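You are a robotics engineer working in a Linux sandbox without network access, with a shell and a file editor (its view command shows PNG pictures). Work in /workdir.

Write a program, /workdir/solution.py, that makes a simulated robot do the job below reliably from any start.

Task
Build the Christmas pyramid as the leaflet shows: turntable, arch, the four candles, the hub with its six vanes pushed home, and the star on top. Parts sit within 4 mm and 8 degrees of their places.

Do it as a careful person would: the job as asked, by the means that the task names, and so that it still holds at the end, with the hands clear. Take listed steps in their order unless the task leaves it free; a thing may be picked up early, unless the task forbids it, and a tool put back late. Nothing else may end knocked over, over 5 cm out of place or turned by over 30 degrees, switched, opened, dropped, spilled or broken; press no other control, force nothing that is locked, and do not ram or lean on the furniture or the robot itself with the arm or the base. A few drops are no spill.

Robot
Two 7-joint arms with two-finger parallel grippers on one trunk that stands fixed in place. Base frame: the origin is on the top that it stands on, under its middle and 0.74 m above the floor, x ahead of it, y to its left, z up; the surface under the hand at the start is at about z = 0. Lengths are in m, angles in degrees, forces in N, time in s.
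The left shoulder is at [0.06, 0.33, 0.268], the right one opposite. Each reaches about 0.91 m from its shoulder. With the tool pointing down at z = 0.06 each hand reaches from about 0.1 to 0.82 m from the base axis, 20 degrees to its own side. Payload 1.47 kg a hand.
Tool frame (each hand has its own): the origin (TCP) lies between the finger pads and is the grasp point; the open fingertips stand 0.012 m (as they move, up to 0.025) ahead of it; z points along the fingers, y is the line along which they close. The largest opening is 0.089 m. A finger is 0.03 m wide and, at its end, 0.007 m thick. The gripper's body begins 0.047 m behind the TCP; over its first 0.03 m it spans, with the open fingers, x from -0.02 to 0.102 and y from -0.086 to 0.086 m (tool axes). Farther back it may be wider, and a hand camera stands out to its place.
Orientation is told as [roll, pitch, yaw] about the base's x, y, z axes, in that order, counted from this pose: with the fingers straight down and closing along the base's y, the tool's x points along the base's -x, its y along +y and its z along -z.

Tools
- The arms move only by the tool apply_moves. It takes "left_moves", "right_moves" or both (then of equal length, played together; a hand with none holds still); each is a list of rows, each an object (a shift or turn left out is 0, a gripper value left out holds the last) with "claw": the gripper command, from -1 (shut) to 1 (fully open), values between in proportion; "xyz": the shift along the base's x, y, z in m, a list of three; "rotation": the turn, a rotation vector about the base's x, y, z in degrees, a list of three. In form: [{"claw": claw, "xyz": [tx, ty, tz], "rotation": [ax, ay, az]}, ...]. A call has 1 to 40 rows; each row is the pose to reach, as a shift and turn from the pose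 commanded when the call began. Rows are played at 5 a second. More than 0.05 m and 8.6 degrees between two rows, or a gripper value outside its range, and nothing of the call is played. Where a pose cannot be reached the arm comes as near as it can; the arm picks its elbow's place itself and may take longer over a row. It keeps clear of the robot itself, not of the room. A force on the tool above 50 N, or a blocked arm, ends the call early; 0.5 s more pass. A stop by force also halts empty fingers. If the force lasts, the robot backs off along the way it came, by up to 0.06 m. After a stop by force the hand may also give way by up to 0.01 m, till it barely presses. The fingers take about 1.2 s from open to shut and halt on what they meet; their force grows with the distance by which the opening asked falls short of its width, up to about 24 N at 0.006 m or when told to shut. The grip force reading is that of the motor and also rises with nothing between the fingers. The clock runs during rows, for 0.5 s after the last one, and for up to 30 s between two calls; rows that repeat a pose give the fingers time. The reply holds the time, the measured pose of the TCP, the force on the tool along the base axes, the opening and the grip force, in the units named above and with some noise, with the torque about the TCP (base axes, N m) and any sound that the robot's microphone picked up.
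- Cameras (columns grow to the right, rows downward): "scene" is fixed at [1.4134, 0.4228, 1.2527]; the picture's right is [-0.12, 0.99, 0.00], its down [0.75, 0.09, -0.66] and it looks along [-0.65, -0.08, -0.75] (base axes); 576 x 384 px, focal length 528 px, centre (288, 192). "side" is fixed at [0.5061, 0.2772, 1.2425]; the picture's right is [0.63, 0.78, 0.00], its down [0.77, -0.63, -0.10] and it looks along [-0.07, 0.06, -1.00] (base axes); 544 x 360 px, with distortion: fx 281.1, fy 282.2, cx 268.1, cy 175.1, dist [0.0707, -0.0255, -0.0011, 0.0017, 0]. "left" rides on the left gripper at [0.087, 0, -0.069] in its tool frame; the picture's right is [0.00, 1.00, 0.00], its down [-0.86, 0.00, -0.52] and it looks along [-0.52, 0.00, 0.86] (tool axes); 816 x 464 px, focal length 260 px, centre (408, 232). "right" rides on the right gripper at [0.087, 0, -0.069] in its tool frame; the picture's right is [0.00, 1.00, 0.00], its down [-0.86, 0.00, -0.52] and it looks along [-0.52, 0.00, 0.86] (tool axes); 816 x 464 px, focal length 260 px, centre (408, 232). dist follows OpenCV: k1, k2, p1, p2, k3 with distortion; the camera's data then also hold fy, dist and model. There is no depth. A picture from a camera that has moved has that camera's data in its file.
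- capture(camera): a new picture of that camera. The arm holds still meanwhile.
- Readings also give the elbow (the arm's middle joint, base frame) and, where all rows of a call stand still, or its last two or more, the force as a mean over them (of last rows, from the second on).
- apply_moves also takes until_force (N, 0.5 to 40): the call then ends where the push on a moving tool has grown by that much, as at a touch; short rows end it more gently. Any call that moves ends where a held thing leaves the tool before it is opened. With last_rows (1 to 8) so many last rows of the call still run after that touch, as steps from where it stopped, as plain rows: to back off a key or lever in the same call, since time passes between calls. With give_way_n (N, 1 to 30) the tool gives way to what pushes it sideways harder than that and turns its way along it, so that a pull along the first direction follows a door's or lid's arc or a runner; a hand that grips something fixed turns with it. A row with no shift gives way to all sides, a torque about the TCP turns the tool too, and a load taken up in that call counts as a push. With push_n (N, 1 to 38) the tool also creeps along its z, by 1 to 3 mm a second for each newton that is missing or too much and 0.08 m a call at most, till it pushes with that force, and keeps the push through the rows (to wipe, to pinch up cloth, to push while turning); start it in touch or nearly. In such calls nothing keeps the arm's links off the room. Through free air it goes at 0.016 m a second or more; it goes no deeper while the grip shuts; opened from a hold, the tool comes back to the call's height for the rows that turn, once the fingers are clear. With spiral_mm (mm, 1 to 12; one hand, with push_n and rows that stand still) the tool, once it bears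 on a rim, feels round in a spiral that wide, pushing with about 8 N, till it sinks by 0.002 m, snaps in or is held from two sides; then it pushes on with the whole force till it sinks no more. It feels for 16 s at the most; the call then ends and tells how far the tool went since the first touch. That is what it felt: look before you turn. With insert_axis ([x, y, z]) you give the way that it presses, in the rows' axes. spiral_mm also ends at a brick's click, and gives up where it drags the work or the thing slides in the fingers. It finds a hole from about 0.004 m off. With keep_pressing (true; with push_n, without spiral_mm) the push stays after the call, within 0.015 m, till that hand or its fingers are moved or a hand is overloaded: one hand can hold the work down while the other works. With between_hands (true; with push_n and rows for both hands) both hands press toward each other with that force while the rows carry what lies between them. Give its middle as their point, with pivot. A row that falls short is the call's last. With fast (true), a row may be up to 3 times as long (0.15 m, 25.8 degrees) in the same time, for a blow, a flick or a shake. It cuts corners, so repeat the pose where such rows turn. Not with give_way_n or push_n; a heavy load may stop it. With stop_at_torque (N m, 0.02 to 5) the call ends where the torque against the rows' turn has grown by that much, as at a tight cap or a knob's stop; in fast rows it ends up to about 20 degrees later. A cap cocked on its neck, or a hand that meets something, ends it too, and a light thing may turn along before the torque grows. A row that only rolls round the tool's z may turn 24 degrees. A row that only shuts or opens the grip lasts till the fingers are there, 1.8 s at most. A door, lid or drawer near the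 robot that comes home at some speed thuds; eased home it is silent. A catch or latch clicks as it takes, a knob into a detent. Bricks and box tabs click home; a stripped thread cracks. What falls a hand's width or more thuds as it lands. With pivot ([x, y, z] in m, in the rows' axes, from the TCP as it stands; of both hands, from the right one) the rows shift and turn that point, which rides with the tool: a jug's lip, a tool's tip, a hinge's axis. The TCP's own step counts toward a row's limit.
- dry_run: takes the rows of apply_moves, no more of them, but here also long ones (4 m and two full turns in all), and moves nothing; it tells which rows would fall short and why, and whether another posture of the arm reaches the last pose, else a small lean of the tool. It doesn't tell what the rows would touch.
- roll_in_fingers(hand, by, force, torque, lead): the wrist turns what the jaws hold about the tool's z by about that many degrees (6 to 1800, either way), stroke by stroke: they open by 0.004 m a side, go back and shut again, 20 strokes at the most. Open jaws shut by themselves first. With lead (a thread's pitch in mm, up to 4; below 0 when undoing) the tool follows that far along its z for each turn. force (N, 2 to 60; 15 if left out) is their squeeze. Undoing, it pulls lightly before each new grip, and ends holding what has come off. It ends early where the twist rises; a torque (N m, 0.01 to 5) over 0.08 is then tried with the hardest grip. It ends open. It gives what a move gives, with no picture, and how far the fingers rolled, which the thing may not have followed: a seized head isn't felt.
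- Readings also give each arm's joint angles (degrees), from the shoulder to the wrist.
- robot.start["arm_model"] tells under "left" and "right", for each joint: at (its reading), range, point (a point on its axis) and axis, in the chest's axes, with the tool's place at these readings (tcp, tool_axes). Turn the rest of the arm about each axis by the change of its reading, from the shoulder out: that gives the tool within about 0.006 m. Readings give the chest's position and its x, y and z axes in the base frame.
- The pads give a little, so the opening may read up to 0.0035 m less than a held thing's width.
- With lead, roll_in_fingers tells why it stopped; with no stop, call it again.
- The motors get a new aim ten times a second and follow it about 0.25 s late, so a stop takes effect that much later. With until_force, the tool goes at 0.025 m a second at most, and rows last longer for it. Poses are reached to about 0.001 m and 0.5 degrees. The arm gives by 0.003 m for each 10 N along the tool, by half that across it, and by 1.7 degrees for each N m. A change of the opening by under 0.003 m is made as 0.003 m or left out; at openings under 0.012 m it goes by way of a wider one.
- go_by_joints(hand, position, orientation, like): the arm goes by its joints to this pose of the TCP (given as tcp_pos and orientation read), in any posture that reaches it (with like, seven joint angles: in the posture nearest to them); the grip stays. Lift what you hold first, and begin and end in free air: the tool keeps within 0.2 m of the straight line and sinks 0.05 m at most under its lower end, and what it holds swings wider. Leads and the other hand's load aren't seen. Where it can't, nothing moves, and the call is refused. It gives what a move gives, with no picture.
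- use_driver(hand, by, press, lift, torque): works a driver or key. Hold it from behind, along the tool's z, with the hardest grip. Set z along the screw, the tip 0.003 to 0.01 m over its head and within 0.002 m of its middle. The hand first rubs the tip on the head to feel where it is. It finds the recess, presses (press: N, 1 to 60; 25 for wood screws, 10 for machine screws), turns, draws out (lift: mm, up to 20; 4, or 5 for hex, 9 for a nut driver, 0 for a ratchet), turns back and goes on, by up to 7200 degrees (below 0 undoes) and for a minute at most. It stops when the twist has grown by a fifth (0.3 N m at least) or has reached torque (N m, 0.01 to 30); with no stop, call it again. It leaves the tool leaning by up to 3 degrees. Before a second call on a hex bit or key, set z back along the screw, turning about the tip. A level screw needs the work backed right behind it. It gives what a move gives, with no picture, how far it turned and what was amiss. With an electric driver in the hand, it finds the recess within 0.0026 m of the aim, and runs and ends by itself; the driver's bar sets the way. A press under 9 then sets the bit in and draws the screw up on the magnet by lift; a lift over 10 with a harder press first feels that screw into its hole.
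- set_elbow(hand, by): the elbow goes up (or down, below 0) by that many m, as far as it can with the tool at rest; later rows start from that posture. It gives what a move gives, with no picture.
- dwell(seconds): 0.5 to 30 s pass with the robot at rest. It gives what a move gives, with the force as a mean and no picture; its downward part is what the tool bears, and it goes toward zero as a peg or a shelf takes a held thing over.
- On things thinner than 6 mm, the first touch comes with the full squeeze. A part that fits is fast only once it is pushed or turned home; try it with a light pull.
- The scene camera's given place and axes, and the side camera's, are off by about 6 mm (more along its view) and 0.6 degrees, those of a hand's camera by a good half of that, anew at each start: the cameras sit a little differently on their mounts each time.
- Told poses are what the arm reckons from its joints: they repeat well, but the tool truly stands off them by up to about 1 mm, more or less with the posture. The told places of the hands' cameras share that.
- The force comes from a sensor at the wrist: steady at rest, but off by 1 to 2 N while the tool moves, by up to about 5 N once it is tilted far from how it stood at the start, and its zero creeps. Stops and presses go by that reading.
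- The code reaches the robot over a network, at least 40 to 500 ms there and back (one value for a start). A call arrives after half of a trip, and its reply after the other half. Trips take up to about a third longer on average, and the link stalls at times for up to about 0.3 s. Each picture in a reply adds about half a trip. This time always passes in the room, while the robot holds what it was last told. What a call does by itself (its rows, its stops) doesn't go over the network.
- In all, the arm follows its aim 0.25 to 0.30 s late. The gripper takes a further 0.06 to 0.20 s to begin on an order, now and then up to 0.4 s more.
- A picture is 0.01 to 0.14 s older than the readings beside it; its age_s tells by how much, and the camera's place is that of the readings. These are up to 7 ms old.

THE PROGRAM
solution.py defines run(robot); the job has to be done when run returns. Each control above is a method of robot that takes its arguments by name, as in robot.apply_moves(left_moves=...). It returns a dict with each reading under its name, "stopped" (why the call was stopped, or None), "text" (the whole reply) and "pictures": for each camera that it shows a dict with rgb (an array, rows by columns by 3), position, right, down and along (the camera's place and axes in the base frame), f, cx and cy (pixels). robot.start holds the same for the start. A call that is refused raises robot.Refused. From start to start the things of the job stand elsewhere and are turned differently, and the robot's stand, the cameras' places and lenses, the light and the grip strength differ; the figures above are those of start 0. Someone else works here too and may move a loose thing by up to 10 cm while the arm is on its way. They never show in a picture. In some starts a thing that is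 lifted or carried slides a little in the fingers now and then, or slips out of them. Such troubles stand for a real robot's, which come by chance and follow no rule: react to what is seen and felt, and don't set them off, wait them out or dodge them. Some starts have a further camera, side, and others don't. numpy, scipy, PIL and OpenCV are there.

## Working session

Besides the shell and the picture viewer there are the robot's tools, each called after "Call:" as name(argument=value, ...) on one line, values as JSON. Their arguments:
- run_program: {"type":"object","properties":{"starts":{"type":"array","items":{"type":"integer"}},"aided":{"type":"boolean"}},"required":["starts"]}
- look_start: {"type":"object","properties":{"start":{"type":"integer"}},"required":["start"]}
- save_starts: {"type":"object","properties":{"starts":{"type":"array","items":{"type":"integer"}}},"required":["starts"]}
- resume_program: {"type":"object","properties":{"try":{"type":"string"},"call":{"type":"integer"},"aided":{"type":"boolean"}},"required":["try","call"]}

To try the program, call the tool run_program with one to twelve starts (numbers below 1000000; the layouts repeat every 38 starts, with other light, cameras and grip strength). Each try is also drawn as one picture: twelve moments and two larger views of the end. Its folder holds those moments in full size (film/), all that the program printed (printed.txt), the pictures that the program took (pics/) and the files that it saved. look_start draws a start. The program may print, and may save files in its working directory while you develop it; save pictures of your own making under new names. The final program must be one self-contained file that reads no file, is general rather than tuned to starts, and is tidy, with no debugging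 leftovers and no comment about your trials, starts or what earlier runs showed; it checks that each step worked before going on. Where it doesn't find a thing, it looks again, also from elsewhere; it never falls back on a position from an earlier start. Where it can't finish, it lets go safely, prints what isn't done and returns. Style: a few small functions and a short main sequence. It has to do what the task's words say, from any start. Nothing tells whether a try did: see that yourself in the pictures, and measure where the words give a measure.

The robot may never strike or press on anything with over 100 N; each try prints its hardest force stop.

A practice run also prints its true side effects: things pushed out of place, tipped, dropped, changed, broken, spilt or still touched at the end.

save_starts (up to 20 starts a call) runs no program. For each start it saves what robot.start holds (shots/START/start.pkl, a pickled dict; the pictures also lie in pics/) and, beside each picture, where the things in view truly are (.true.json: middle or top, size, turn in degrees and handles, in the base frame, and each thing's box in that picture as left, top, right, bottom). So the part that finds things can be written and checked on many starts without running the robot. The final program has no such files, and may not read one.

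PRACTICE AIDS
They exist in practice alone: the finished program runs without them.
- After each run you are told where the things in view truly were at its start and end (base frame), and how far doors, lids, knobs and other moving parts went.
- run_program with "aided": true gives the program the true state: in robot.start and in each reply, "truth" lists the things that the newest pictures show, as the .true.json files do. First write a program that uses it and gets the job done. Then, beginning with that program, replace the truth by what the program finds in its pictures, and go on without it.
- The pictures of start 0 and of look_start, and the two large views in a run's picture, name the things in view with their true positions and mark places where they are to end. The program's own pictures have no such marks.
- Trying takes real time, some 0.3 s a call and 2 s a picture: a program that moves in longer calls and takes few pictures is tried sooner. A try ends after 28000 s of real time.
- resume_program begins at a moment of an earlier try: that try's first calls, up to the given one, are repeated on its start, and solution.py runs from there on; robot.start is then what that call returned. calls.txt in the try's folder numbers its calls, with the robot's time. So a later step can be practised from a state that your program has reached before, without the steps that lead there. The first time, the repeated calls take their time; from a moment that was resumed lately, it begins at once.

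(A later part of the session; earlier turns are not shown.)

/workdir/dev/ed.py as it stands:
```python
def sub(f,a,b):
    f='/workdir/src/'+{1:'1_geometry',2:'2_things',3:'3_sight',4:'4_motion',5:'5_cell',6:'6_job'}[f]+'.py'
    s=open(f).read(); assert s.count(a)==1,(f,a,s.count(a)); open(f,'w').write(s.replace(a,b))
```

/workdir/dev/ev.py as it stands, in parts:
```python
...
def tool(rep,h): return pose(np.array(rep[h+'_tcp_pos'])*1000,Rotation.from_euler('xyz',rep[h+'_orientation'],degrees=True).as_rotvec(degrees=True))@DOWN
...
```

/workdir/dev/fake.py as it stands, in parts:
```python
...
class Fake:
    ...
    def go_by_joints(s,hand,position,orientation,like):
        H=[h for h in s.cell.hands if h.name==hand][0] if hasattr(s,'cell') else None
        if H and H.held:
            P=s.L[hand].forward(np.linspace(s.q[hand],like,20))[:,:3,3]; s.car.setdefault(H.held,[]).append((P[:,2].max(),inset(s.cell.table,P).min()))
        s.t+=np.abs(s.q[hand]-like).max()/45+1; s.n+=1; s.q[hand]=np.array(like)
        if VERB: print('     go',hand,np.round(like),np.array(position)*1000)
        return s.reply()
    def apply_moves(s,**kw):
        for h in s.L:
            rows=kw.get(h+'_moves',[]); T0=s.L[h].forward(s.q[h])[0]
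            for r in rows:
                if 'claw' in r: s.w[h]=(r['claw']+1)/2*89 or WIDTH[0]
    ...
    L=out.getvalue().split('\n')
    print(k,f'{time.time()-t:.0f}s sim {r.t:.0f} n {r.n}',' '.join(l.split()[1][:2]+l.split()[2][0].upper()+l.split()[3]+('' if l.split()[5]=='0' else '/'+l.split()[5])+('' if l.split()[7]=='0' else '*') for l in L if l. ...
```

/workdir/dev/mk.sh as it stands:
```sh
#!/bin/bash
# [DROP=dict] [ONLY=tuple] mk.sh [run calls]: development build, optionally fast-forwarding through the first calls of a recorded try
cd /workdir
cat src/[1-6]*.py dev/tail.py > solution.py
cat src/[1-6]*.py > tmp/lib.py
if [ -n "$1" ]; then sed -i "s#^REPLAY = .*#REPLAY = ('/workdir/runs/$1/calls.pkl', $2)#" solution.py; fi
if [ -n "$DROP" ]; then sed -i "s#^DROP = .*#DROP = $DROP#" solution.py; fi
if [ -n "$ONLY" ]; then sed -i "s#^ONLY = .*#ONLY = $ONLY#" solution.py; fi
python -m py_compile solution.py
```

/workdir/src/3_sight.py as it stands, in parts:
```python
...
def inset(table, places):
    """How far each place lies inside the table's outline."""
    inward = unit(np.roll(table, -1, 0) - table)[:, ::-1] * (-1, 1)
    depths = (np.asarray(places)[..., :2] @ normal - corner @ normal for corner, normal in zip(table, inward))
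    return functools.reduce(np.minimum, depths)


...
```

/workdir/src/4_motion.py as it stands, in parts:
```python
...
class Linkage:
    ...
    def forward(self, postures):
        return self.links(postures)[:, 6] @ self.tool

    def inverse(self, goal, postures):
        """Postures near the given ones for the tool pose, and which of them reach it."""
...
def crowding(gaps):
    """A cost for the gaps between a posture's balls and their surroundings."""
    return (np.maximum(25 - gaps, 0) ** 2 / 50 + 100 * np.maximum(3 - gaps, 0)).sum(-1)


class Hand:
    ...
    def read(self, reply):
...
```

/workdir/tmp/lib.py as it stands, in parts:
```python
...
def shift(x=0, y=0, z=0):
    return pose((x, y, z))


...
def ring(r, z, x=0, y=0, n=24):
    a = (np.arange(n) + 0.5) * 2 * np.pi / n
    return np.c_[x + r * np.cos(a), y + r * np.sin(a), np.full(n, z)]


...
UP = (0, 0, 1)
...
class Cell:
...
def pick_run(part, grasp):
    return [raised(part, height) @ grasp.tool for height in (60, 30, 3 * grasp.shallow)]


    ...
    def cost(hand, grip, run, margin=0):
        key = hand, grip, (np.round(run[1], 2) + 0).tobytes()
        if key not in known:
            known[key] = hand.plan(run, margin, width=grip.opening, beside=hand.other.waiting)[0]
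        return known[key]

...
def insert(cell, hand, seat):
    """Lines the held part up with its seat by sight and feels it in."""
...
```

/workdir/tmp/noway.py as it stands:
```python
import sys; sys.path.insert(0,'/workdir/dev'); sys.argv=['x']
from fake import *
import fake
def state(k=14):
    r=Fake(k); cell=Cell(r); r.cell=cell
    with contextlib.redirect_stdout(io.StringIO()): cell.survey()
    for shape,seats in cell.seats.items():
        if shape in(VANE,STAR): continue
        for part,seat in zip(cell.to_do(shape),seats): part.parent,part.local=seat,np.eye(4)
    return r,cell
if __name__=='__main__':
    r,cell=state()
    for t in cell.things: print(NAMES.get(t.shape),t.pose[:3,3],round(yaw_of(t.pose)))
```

```bash
cd /workdir; cat > tmp/e2.py <<'E'
import sys; sys.path.insert(0,'dev')
s=open('dev/fake.py').read()
s=s.replace("""s.car.setdefault(H.held,[]).append((P[:,2].max(),inset(s.cell.table,P).min()))
""","""s.car.setdefault(H.held,[]).append((P[:,2].max(),inset(s.cell.table,P).min()))
            from scipy.stats import norm as N
            dur=np.abs(s.q[hand]-like).max()/60+.7; u=np.linspace(0,1,30); u=u*u*(3-2*u)
            P=s.L[hand].forward(s.q[hand]+u[:,None]*(like-s.q[hand]))[:,:3,3]; V=np.gradient(P,axis=0)/(dur/29); h=(P[:,2]-40).clip(0)
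            land=P+V*((V[:,2]+np.sqrt(V[:,2]**2+2*9810*h))/9810)[:,None]
            risk=N.cdf(-inset(s.cell.table,land)/(20+.25*h)).mean()*dur
            s.risk=getattr(s,'risk',0)+np.array([risk,dur,1,(h*1.).mean()*dur])
""")
s=s.replace("'Z',sorted","'RISK',*np.round(r.risk,2),'Z',sorted")
open('dev/fake.py','w').write(s)
E
python tmp/e2.py; export OMP_NUM_THREADS=1; pkill -f finds.py; (python dev/fake.py $(seq 0 2 37) > tmp/fa.txt 2>&1 &); python dev/fake.py $(seq 1 2 37) > tmp/fb.txt 2>&1; sleep 15; cat tmp/fa.txt tmp/fb.txt | sort -n | cut -c1-260
```

```text
0 37s sim 633 n 287 tuR19 arL132 caL59 caL54 caL64 caL100 huL49 vaL157 vaL143 vaL134 vaL161/30 vaL142/30 vaL138 stL53 W 203 []   RISK 1.1 48.39 31.0 10822.88 Z [390, 420, 428, 533] in [0, 79, 84, 124]
1 30s sim 620 n 286 tuR19 arL83 caL56 caL50 caL66 caL97 huL48 vaL151/10 vaL141 vaL132 vaL146/10 vaL149 vaL127 stL52 W 203 []   RISK 0.44 44.9 31.0 9686.65 Z [390, 390, 390, 390] in [59, 64, 64, 83]
2 28s sim 624 n 294 tuL20 arR52 caL56 caL54 caL64 caL100 huL48 vaL134 vaL123 vaL112 vaL135 vaL121 vaL109 stL50 W 236 []   RISK 0.52 49.5 37.0 9624.21 Z [324, 390, 390, 411] in [38, 43, 67, 68]
3 29s sim 626 n 292 tuR19 arL133 caL55 caL55 caL72 caL95 huL50 vaL147 vaL132 vaL126 vaL146 vaL129 vaL116 stL51 W 203 []   RISK 0.85 45.9 31.0 9698.54 Z [390, 390, 390, 392] in [43, 56, 70, 70]
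4 28s sim 618 n 285 tuR19 arR48 caL57 caL51 caL65 caL95 huL48 vaL128 vaL117 vaL131 vaL119 vaL111 vaL111 stL51 W 218 []   RISK 0.68 48.05 31.0 10897.15 Z [392, 392, 393, 439] in [58, 76, 87, 95]
5 35s sim 623 n 286 tuL25 arL90 caL56 caL67 caL50 caL108 huL47 vaL134/30 vaL126/30 vaL135 vaL161/30 vaL134/30 vaL128 stL56 W 202 []   RISK 0.79 48.43 33.0 9551.55 Z [324, 390, 392, 419] in [61, 86, 89, 104]
6 35s sim 629 n 289 tuR19 arR48 caL57 caL54 caL64 caL100 huL48 vaL156/30 vaL148 vaL130 vaL154/10 vaL133 vaL121 stL50 W 218 []   RISK 0.63 52.65 34.0 10652.84 Z [390, 392, 393, 398] in [37, 81, 84, 89]
7 31s sim 615 n 287 tuR19 arL78 caL55 caL52 caL64 caL100 huL49 vaL153 vaL135 vaL135 vaL146 vaL131 vaL120 stL52 W 203 []   RISK 0.68 45.65 31.0 9408.87 Z [371, 390, 390, 390] in [35, 36, 50, 65]
8 31s sim 628 n 289 tuR19 arL90 caL56 caL70 caL53 caL111 huL48 vaL148 vaL126 vaL116 vaL156 vaL117 vaL111 stL58 W 203 []   RISK 0.51 49.6 31.0 11238.42 Z [390, 391, 392, 420] in [83, 111, 129, 132]
9 30s sim 617 n 282 tuR18 arR62 caL58 caL51 caL65 caL97 huL49 vaL151/30 vaL148/10 vaL128 vaL147/30 vaL143/10 vaL123 stL53 W 218 []   RISK 0.68 43.53 29.0 8958.21 Z [360, 390, 390, 439] in [59, 92, 96, 107]
10 32s sim 631 n 287 tuL99/10 arR65 caL57 caL68 caL51 caL108 huL46 vaL163 vaL138 vaL136 vaL134 vaL125 vaL123 stL52 W 224 []   RISK 0.72 52.92 32.0 11527.29 Z [391, 392, 400, 439] in [72, 77, 88, 100]
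11 24s sim 612 n 284 tuL21 arL70 caL56 caL52 caL68 caL95 huL49 vaL138 vaL128 vaL138 vaL136 vaL121 vaL114 stL59 W 202 []   RISK 0.72 42.86 30.0 9135.7 Z [390, 390, 394, 592] in [55, 57, 58, 75]
12 28s sim 619 n 286 tuR18 arR52 caL57 caL68 caL55 caL112 huL48 vaL145 vaL130 vaL118 vaL151 vaL131 vaL116 stR84/10 W 219 []   RISK 0.96 47.95 30.0 9886.49 Z [378, 390, 393, 439] in [43, 49, 69, 89]
13 30s sim 626 n 293 tuL25 arR52 caL57 caL52 caL65 caL97 huL48 vaL154/10 vaL133 vaL120 vaL152/30 vaL143 vaL114 stR62/10 W 236 []   RISK 0.68 51.94 37.0 10980.74 Z [390, 390, 392, 411] in [55, 72, 73, 111]
14 29s sim 626 n 289 tuL89 arR59 caL57 caL54 caL64 caL101 huL49 vaL142 vaL133 vaL149/10 vaL134 vaL127 vaL130 stL54 W 236 []   RISK 0.95 49.57 34.0 10376.36 Z [378, 390, 390, 394] in [37, 43, 53, 64]
15 27s sim 617 n 288 tuL65 arR52 caL57 caL51 caL66 caL96 huL49 vaL143 vaL132 vaL122 vaL144 vaL129 vaL119 stL52 W 218 []   RISK 0.77 47.65 34.0 10659.95 Z [392, 393, 432, 447] in [59, 60, 65, 74]
16 33s sim 629 n 288 tuR19 arR74 caL57 caL52 caL69 caL94 huL49 vaL160/30 vaL127/30 vaL139 vaL160/30 vaL123/30 vaL136 stL51 W 219 []   RISK 0.35 50.44 34.0 10371.03 Z [390, 390, 390, 411] in [40, 83, 98, 113]
17 29s sim 621 n 289 tuL25 arL83 caL57 caL50 caL65 caL96 huL51 vaL151 vaL137 vaL129 vaL147/10 vaL147 vaL123 stR101/40 W 202 []   RISK 0.86 48.46 33.0 10538.46 Z [390, 390, 420, 510] in [62, 75, 86, 91]
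18 29s sim 620 n 287 tuL83/10 arL52 caL57 caL51 caL65 caL96 huL48 vaL154/10 vaL141 vaL131 vaL148/10 vaL139 vaL123 stL54 W 202 []   RISK 0.62 50.3 34.0 11150.58 Z [390, 392, 399, 419] in [46, 62, 89, 114]
19 26s sim 620 n 287 tuR19 arL100 caL56 caL51 caL69 caL95 huL48 vaL129 vaL118 vaL123 vaL125 vaL112 vaL108 stL60 W 203 []   RISK 0.55 47.25 32.0 10421.02 Z [390, 392, 392, 420] in [54, 68, 76, 90]
20 26s sim 625 n 290 tuL94 arR52 caL57 caL65 caL56 caL112 huL48 vaL144 vaL133 vaL146/10 vaL140 vaL129 vaL120 stL61 W 218 []   RISK 0.79 51.08 33.0 11307.33 Z [390, 393, 402, 439] in [53, 54, 55, 62]
21 26s sim 623 n 289 tuR18 arL129 caL57 caL53 caL66 caL94 huL49 vaL133 vaL124 vaL123 vaL131 vaL119 vaL108 stL56 W 203 []   RISK 0.46 48.15 33.0 10215.58 Z [390, 391, 391, 392] in [62, 76, 91, 103]
22 26s sim 625 n 290 tuL73 arL48 caL59 caL54 caL69 caL94 huL48 vaL144 vaL128 vaL121 vaL138 vaL120 vaL116 stL59 W 202 []   RISK 0.65 51.77 35.0 11885.14 Z [390, 396, 398, 420] in [23, 55, 116, 118]
23 29s sim 631 n 295 tuL106 arR53 caL65 caL50 caL77 caL110 huL49 vaL136 vaL121 vaL114 vaL149 vaL118 vaL108 stR47 W 260 []   RISK 1.18 48.38 33.0 10766.71 Z [390, 390, 398, 402] in [37, 38, 42, 51]
24 34s sim 640 n 300 tuL86 arL63 caL70 caL55 caL72 caL93 huL49 vaL143 vaL129 vaL123 vaL140 vaL125 vaL115 stL146/20 stL154 W 202 ['Trying again, as the left arm finds no way.']   RISK 0.99 57.43 41.0 12749.68 Z [390, 392, 399, 419] in [49, 73, 73, 79]
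25 31s sim 615 n 287 tuR19 arR50 caL57 caL50 caL65 caL96 huL49 vaL157/10 vaL141 vaL139 vaL152/10 vaL134 vaL128 stL52 W 218 []   RISK 0.62 45.07 30.0 9199.61 Z [375, 390, 390, 392] in [42, 46, 50, 52]
26 33s sim 623 n 287 tuL98 arL55 caL59 caL50 caL65 caL95 huL48 vaL150 vaL136 vaL130 vaL154 vaL131 vaL122 stL52 W 202 []   RISK 0.44 50.01 33.0 11685.6 Z [392, 394, 420, 698] in [54, 82, 86, 91]
27 29s sim 608 n 283 tuR21 arR53 caL57 caL51 caL65 caL96 huL48 vaL159/10 vaL135 vaL125 vaL155/10 vaL130 vaL117 stL56 W 218 []   RISK 0.85 45.6 31.0 9503.17 Z [390, 391, 392, 439] in [61, 64, 66, 67]
28 33s sim 633 n 290 tuR19 arL108/10 caL56 caL53 caL65 caL98 huL59 vaL160/10 vaL142 vaL134 vaL153/10 vaL136 vaL127 stR141/20 W 212 []   RISK 1.32 53.25 33.0 11303.58 Z [390, 390, 392, 414] in [22, 53, 74, 88]
29 27s sim 628 n 293 tuR19 arL94 caL65 caL51 caL65 caL96 huL48 vaL145 vaL128 vaL115 vaL146/10 vaL126 vaL111 stR70/10 W 203 []   RISK 0.44 54.82 37.0 11854.62 Z [390, 390, 390, 636] in [76, 90, 125, 128]
30 27s sim 631 n 295 tuR18 arR50 caL57 caL68 caL54 caL112 huL51 vaL144 vaL135 vaL165/30 vaL130/30 vaL138 vaL118 stL50 W 218 []   RISK 0.61 52.86 38.0 11472.03 Z [390, 407, 411, 553] in [32, 40, 47, 82]
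31 30s sim 621 n 291 tuR18 arR47 caL58 caL51 caL67 caL97 huL48 vaL168/10 vaL149 vaL143 vaL164/10 vaL142 vaL132 stL295/20* W 218 []   RISK 0.82 46.6 31.0 9768.71 Z [390, 392, 393, 433] in [35, 40, 42, 49]
32 27s sim 622 n 290 tuL108/10 arL56 caL57 caL51 caL65 caL97 huL49 vaL146 vaL139 vaL140 vaL142 vaL130 vaL123 stL53 W 202 []   RISK 0.45 49.83 34.0 11154.64 Z [392, 394, 420, 455] in [74, 76, 81, 88]
33 23s sim 612 n 287 tuR24 arR47 caL58 caL51 caL66 caL96 huL47 vaL136 vaL124 vaL112 vaL142 vaL125 vaL107 stL51 W 218 []   RISK 0.61 45.68 32.0 9903.33 Z [390, 392, 398, 411] in [56, 72, 82, 100]
34 34s sim 630 n 290 tuL104 arL46 caL55 caL54 caL64 caL99 huL48 vaL187/10 vaL155 vaL145 vaL159 vaL138 vaL132 stL54 W 202 []   RISK 0.58 53.78 36.0 11831.13 Z [390, 394, 402, 420] in [24, 43, 82, 103]
35 31s sim 638 n 293 tuR19 arL125 caL58 caL50 caL67 caL106 huL66 vaL135/30 vaL150 vaL126 vaL160/30 vaL122/30 vaL130 stL50 W 203 []   RISK 0.51 51.15 35.0 10748.99 Z [372, 390, 392, 420] in [83, 88, 101, 122]
37 29s sim 626 n 290 tuR20 arL129 caL56 caL68 caL51 caL108 huL47 vaL150/20 vaL130 vaL113 vaL150 vaL125 vaL109 stL54 W 203 []   RISK 0.61 50.6 34.0 10679.98 Z [390, 390, 390, 392] in [66, 77, 81, 102]
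```

```bash
cd /workdir; cat > tmp/e3.py <<'E'
import sys; sys.path.insert(0,'dev')
from ed import sub
sub(4,'''            for raised in (shift(z=70) @ tool, shift(z=150) @ tool, shift(z=260) @ tool, tool @ shift(z=-70)):
                stops += [p for p, reached in zip(*self.linkage.inverse(raised, posture)) if reached]
''','''            for way in (*np.outer((70, 150, 260), UP), -70 * tool[:3, 2], *ring(60, 80, n=6)):
                stops += [p for p, reached in zip(*self.linkage.inverse(shift(*way) @ tool, posture)) if reached]
''')
sub(4,'''        exposed = self.held and max(0, tool[:, 2].max() - 400) + 5 * max(0, 50 - inset(self.cell.table, tool).min())
        return np.inf if barred else 3 * crowding(gaps - 5).sum() + 30 * blind + (exposed or 0)
''','''        exposed = max(0, tool[:, 2].max() - 400) + (30 + tool[:, 2] / 2 - inset(self.cell.table, tool)).clip(0).sum() / 4
        return np.inf if barred else 3 * crowding(gaps - 5).sum() + 30 * blind + exposed * bool(self.held)
''')
sub(6,'''            if (total := total + cost(hand, grasp.grip, pick_run(part, grasp))) < min(options)[0]:
''','''            total += cost(hand, grasp.grip, pick_run(part, grasp)) if cell.attempts[attempt] < 3 else np.inf
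            if total < min(options)[0]:
''')
E
python tmp/e3.py; dev/mk.sh; export OMP_NUM_THREADS=1; python tmp/noway2.py; cat tmp/fa.txt tmp/fb.txt | sort -n > tmp/f_before.txt;  (python dev/fake.py $(seq 0 2 37) > tmp/fa.txt 2>&1 &); timeout 560 python dev/fake.py $(seq 1 2 37) > tmp/fb.txt 2>&1; cat tmp/fa.txt tmp/fb.txt | sort -n | sed -E 's/ tu.* W / W /' | cut -c1-200
```

```text
                                                                                                                                                                                                        
                                                                                                                                                                                                        
    print(k,f'{time.time()-t:.0f}s sim {r.t:.0f} n {r.n}',' '.join(l.split()[1][:2]+l.split()[2][0].upper()+l.split()[3]+('' if l.split()[5]=='0' else '/'+l.split()[5])+('' if l.split()[7]=='0' else '
    print(k,f'{time.time()-t:.0f}s sim {r.t:.0f} n {r.n}',' '.join(l.split()[1][:2]+l.split()[2][0].upper()+l.split()[3]+('' if l.split()[5]=='0' else '/'+l.split()[5])+('' if l.split()[7]=='0' else '
  File "/workdir/dev/fake.py", line 72, in <module>
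  File "/workdir/dev/fake.py", line 72, in <module>
AttributeError: 'Fake' object has no attribute 'risk'
AttributeError: 'Fake' object has no attribute 'risk'
Traceback (most recent call last):
Traceback (most recent call last):Traceback (most recent call last):
  File "/workdir/tmp/noway2.py", line 19, in <module>
    r,cell,slot=setup(); L=cell.left; print(facing(slot), L.held.local, L.posture)
                ~~~~~^^
  File "/workdir/tmp/noway2.py", line 4, in setup
    r,cell=state()
           ~~~~~^^
  File "/workdir/tmp/noway.py", line 6, in state
    with contextlib.redirect_stdout(io.StringIO()): cell.survey()
                                                    ~~~~~~~~~~~^^
  File "/workdir/dev/fake.py", line 51, in survey
    if not list(self.views_from([(hand,x,y,yaw)])): print('{noview',hand.name,x,y,yaw)
           ~~~~^^^^^^^^^^^^^^^^^^^^^^^^^^^^^^^^^^^
  File "/workdir/tmp/lib.py", line 1054, in views_from
    hand.other.park()
    ~~~~~~~~~~~~~~~^^
  File "/workdir/tmp/lib.py", line 919, in park
    self.travel(np.r_[self.parked[:6], np.clip(self.posture[6], -120, 120)])
    ~~~~~~~~~~~^^^^^^^^^^^^^^^^^^^^^^^^^^^^^^^^^^^^^^^^^^^^^^^^^^^^^^^^^^^^^
  File "/workdir/tmp/lib.py", line 899, in travel
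    while len(refused) < 4 and (postures := self.route(goal, refused)):
                                            ~~~~~~~~~~^^^^^^^^^^^^^^^
  File "/workdir/tmp/lib.py", line 879, in route
    cost[i, j] += np.inf if barred else self.leg_cost(stops[i], stops[j])
                                        ~~~~~~~~~~~~~^^^^^^^^^^^^^^^^^^^^
  File "/workdir/tmp/lib.py", line 848, in leg_cost
    exposed = max(0, tool[:, 2].max() - 400) + (30 + tool[:, 2] / 2 - inset(self.cell.table, tool)).clip(0).sum() / 4
                                                                            ^^^^^^^^^^^^^^^
AttributeError: 'Cell' object has no attribute 'table'
```

```bash
cd /workdir; cat > tmp/e4.py <<'E'
import sys; sys.path.insert(0,'dev')
from ed import sub
sub(4,'''        exposed = max(0, tool[:, 2].max() - 400) + (30 + tool[:, 2] / 2 - inset(self.cell.table, tool)).clip(0).sum() / 4
        return np.inf if barred else 3 * crowding(gaps - 5).sum() + 30 * blind + exposed * bool(self.held)
''','''        cost = np.inf if barred else 3 * crowding(gaps - 5).sum() + 30 * blind
        if self.held:
            near_edge = np.maximum(30 + tool[:, 2] / 2 - inset(self.cell.table, tool), 0)
            cost += max(0, tool[:, 2].max() - 400) + near_edge.sum() / 4
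        return cost
''')
E
python tmp/e4.py; dev/mk.sh; export OMP_NUM_THREADS=1; python tmp/noway2.py;  (python dev/fake.py $(seq 0 2 37) > tmp/fa.txt 2>&1 &); timeout 560 python dev/fake.py $(seq 1 2 37) > tmp/fb.txt 2>&1; cat tmp/fa.txt tmp/fb.txt | sort -n | sed -E 's/ tu.* W / W /' | cut -c1-200
```

```text
80.19999999999999 [[  0.    0.3   0.9 -56.4]
 [  1.    0.   -0.    0.9]
 [ -0.    0.9  -0.3  46.7]
 [  0.    0.    0.    1. ]] [-55.1   7.6  -3.1 136.3  16.9  52.9  28.5]
(np.float64(24.456598319315862), array([-28. ,  15.6,  19.7,  99.2,   4.9, 104.6,  78.9])) [435.5 363.9 232.4]
(np.float64(inf), array([ -44.6,   53.6,    0.4,  136.3,   81.5,  139.4, -131.7])) [409.2 368.4 191.6]
gaps here 10.795476717755136 16 goal 26.002646955788357 53
[array([-57.3, -11.5,  -6. , 142.2,  11.5,  66.2,  29.7]), array([-33.3, -30. ,   0. , 118. ,   0. ,  92. ,  53.7]), array([-28. ,  15.6,  19.7,  99.2,   4.9, 104.6,  78.9])] 1.1219563484191895
to park [array([-57.3, -11.5,  -6. , 142.2,  11.5,  66.2,  29.7]), array([-35, -30,   0, 118,   0,  92,  30])]
from park [array([-28. ,  15.6,  19.7,  99.2,   4.9, 104.6,  78.9])]
0 43s sim 631 n 290 W 203 []   RISK 0.21 48.0 32.0 9468.55 Z [304, 335, 390, 395] in [74, 79, 84, 124]
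1 34s sim 619 n 288 W 203 []   RISK 0.31 44.28 31.0 8336.41 Z [308, 324, 335, 390] in [59, 64, 69, 83]
2 32s sim 617 n 292 W 236 []   RISK 0.24 47.3 36.0 9273.59 Z [335, 372, 379, 390] in [38, 43, 67, 72]
3 38s sim 622 n 294 W 203 []   RISK 0.4 45.67 31.0 8991.14 Z [383, 390, 390, 390] in [44, 57, 70, 92]
4 30s sim 617 n 287 W 218 []   RISK 0.25 49.37 33.0 10124.64 Z [390, 390, 390, 393] in [62, 76, 95, 108]
5 39s sim 620 n 284 W 202 []   RISK 0.3 47.34 32.0 9841.3 Z [367, 390, 390, 390] in [61, 94, 109, 113]
6 36s sim 627 n 291 W 218 []   RISK 0.17 51.42 35.0 10084.41 Z [379, 390, 390, 390] in [37, 85, 89, 105]
7 34s sim 615 n 290 W 203 []   RISK 0.63 45.23 31.0 8492.12 Z [324, 335, 344, 371] in [35, 36, 51, 65]
8 39s sim 624 n 291 W 203 []   RISK 0.17 48.66 32.0 9962.08 Z [390, 390, 390, 390] in [108, 112, 124, 130]
9 32s sim 616 n 285 W 218 []   RISK 0.23 43.72 31.0 7949.22 Z [298, 324, 335, 388] in [82, 92, 101, 116]
10 45s sim 630 n 289 W 224 []   RISK 0.2 54.38 35.0 11364.11 Z [372, 390, 391, 400] in [83, 88, 100, 109]
11 30s sim 611 n 286 W 202 []   RISK 0.33 44.23 31.0 8527.48 Z [335, 345, 390, 396] in [55, 57, 72, 75]
12 34s sim 612 n 288 W 219 []   RISK 0.53 47.05 31.0 8710.31 Z [314, 335, 341, 342] in [28, 49, 70, 89]
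13 40s sim 626 n 297 W 236 []   RISK 0.43 51.04 38.0 10469.4 Z [390, 390, 390, 404] in [33, 55, 78, 111]
14 46s sim 624 n 291 W 236 []   RISK 0.5 48.91 33.0 9343.4 Z [334, 335, 338, 386] in [37, 43, 54, 64]
15 38s sim 615 n 290 W 218 []   RISK 0.28 46.53 34.0 9141.43 Z [335, 341, 390, 390] in [59, 73, 74, 99]
16 39s sim 629 n 291 W 219 []   RISK 0.25 51.18 35.0 9498.02 Z [335, 343, 356, 390] in [40, 83, 98, 113]
17 41s sim 620 n 291 W 202 []   RISK 0.69 48.16 34.0 9646.21 Z [390, 390, 390, 392] in [24, 58, 87, 102]
18 44s sim 618 n 289 W 202 []   RISK 0.17 48.46 32.0 9083.32 Z [297, 335, 350, 358] in [46, 62, 114, 120]
19 40s sim 620 n 291 W 203 []   RISK 0.22 47.36 33.0 9494.62 Z [390, 390, 390, 392] in [55, 68, 76, 91]
20 44s sim 620 n 292 W 218 []   RISK 0.4 48.87 33.0 9383.3 Z [324, 335, 343, 390] in [53, 54, 55, 64]
21 44s sim 621 n 291 W 203 []   RISK 0.27 47.99 34.0 9365.11 Z [358, 359, 390, 391] in [62, 76, 91, 103]
22 47s sim 622 n 291 W 202 []   RISK 0.32 50.82 35.0 10533.38 Z [390, 390, 396, 427] in [28, 55, 117, 127]
23 50s sim 632 n 297 W 260 []   RISK 0.5 50.29 34.0 10317.26 Z [390, 390, 402, 404] in [37, 47, 51, 56]
24 60s sim 641 n 305 W 202 []   RISK 0.69 56.43 42.0 11923.6 Z [390, 390, 390, 404] in [49, 76, 78, 79]
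25 41s sim 619 n 292 W 218 []   RISK 0.42 47.83 32.0 9172.87 Z [335, 355, 390, 390] in [42, 47, 51, 57]
27 40s sim 606 n 286 W 218 []   RISK 0.34 46.09 32.0 8589.29 Z [305, 335, 388, 390] in [63, 64, 66, 67]
```

```bash
cd /workdir; sleep 200; cat tmp/fa.txt tmp/fb.txt | sort -n | tail -12| cut -c1-250; pkill -f fake.py; df -h /workdir | tail -1; du -sh runs; grep -E "^(DROP|ONLY|REPLAY) =" solution.py; free -m
```

```text
19 40s sim 620 n 291 tuR19 arL100 caL56 caL51 caL69 caL95 huL48 vaL129 vaL118 vaL123 vaL125 vaL112 vaL108 stL60 W 203 []   RISK 0.22 47.36 33.0 9494.62 Z [390, 390, 390, 392] in [55, 68, 76, 91]
20 44s sim 620 n 292 tuL94 arR52 caL57 caL65 caL56 caL112 huL48 vaL144 vaL133 vaL146/10 vaL140 vaL129 vaL120 stL61 W 218 []   RISK 0.4 48.87 33.0 9383.3 Z [324, 335, 343, 390] in [53, 54, 55, 64]
21 44s sim 621 n 291 tuR18 arL129 caL57 caL53 caL66 caL94 huL49 vaL133 vaL124 vaL123 vaL131 vaL119 vaL108 stL56 W 203 []   RISK 0.27 47.99 34.0 9365.11 Z [358, 359, 390, 391] in [62, 76, 91, 103]
22 47s sim 622 n 291 tuL73 arL48 caL59 caL54 caL69 caL94 huL48 vaL144 vaL128 vaL121 vaL138 vaL120 vaL116 stL59 W 202 []   RISK 0.32 50.82 35.0 10533.38 Z [390, 390, 396, 427] in [28, 55, 117, 127]
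23 50s sim 632 n 297 tuL106 arR53 caL65 caL50 caL77 caL110 huL49 vaL136 vaL121 vaL114 vaL149 vaL118 vaL108 stR47 W 260 []   RISK 0.5 50.29 34.0 10317.26 Z [390, 390, 402, 404] in [37, 47, 51, 56]
24 60s sim 641 n 305 tuL86 arL63 caL70 caL55 caL72 caL93 huL49 vaL143 vaL129 vaL123 vaL140 vaL125 vaL115 stL146/20 W 202 []   RISK 0.69 56.43 42.0 11923.6 Z [390, 390, 390, 404] in [49, 76, 78, 79]
25 41s sim 619 n 292 tuR19 arR50 caL57 caL50 caL65 caL96 huL49 vaL157/10 vaL141 vaL139 vaL152/10 vaL134 vaL128 stL52 W 218 []   RISK 0.42 47.83 32.0 9172.87 Z [335, 355, 390, 390] in [42, 47, 51, 57]
26 55s sim 620 n 289 tuL98 arL55 caL59 caL50 caL65 caL95 huL48 vaL150 vaL136 vaL130 vaL154 vaL131 vaL122 stL52 W 202 []   RISK 0.23 48.34 33.0 9372.57 Z [350, 358, 390, 430] in [59, 82, 87, 91]
27 40s sim 606 n 286 tuR21 arR53 caL57 caL51 caL65 caL96 huL48 vaL159/10 vaL135 vaL125 vaL155/10 vaL130 vaL117 stL56 W 218 []   RISK 0.34 46.09 32.0 8589.29 Z [305, 335, 388, 390] in [63, 64, 66, 67]
28 52s sim 630 n 291 tuR19 arL108/10 caL56 caL53 caL65 caL98 huL59 vaL160/10 vaL142 vaL134 vaL153/10 vaL136 vaL127 stR141/20 W 212 []   RISK 0.48 53.53 34.0 10366.15 Z [326, 364, 374, 390] in [33, 53, 75, 98]
30 38s sim 623 n 291 tuR18 arR50 caL57 caL68 caL54 caL112 huL51 vaL144 vaL135 vaL165/30 vaL130/30 vaL138 vaL118 stL50 W 218 []   RISK 0.42 50.0 35.0 9489.26 Z [332, 335, 358, 411] in [32, 40, 47, 82]
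32 39s sim 620 n 291 tuL108/10 arL56 caL57 caL51 caL65 caL97 huL49 vaL146 vaL139 vaL140 vaL142 vaL130 vaL123 stL53 W 202 []   RISK 0.25 48.79 33.0 9636.28 Z [335, 351, 390, 392] in [74, 81, 88, 88]
/dev/vda        252G   21G   61G  26% /
19G	runs
DROP = {}
ONLY = ()
REPLAY = (None, 0)
               total        used        free      shared  buff/cache   available
Mem:            3984         370        3338          13         527        3614
Swap:              0           0           0
```

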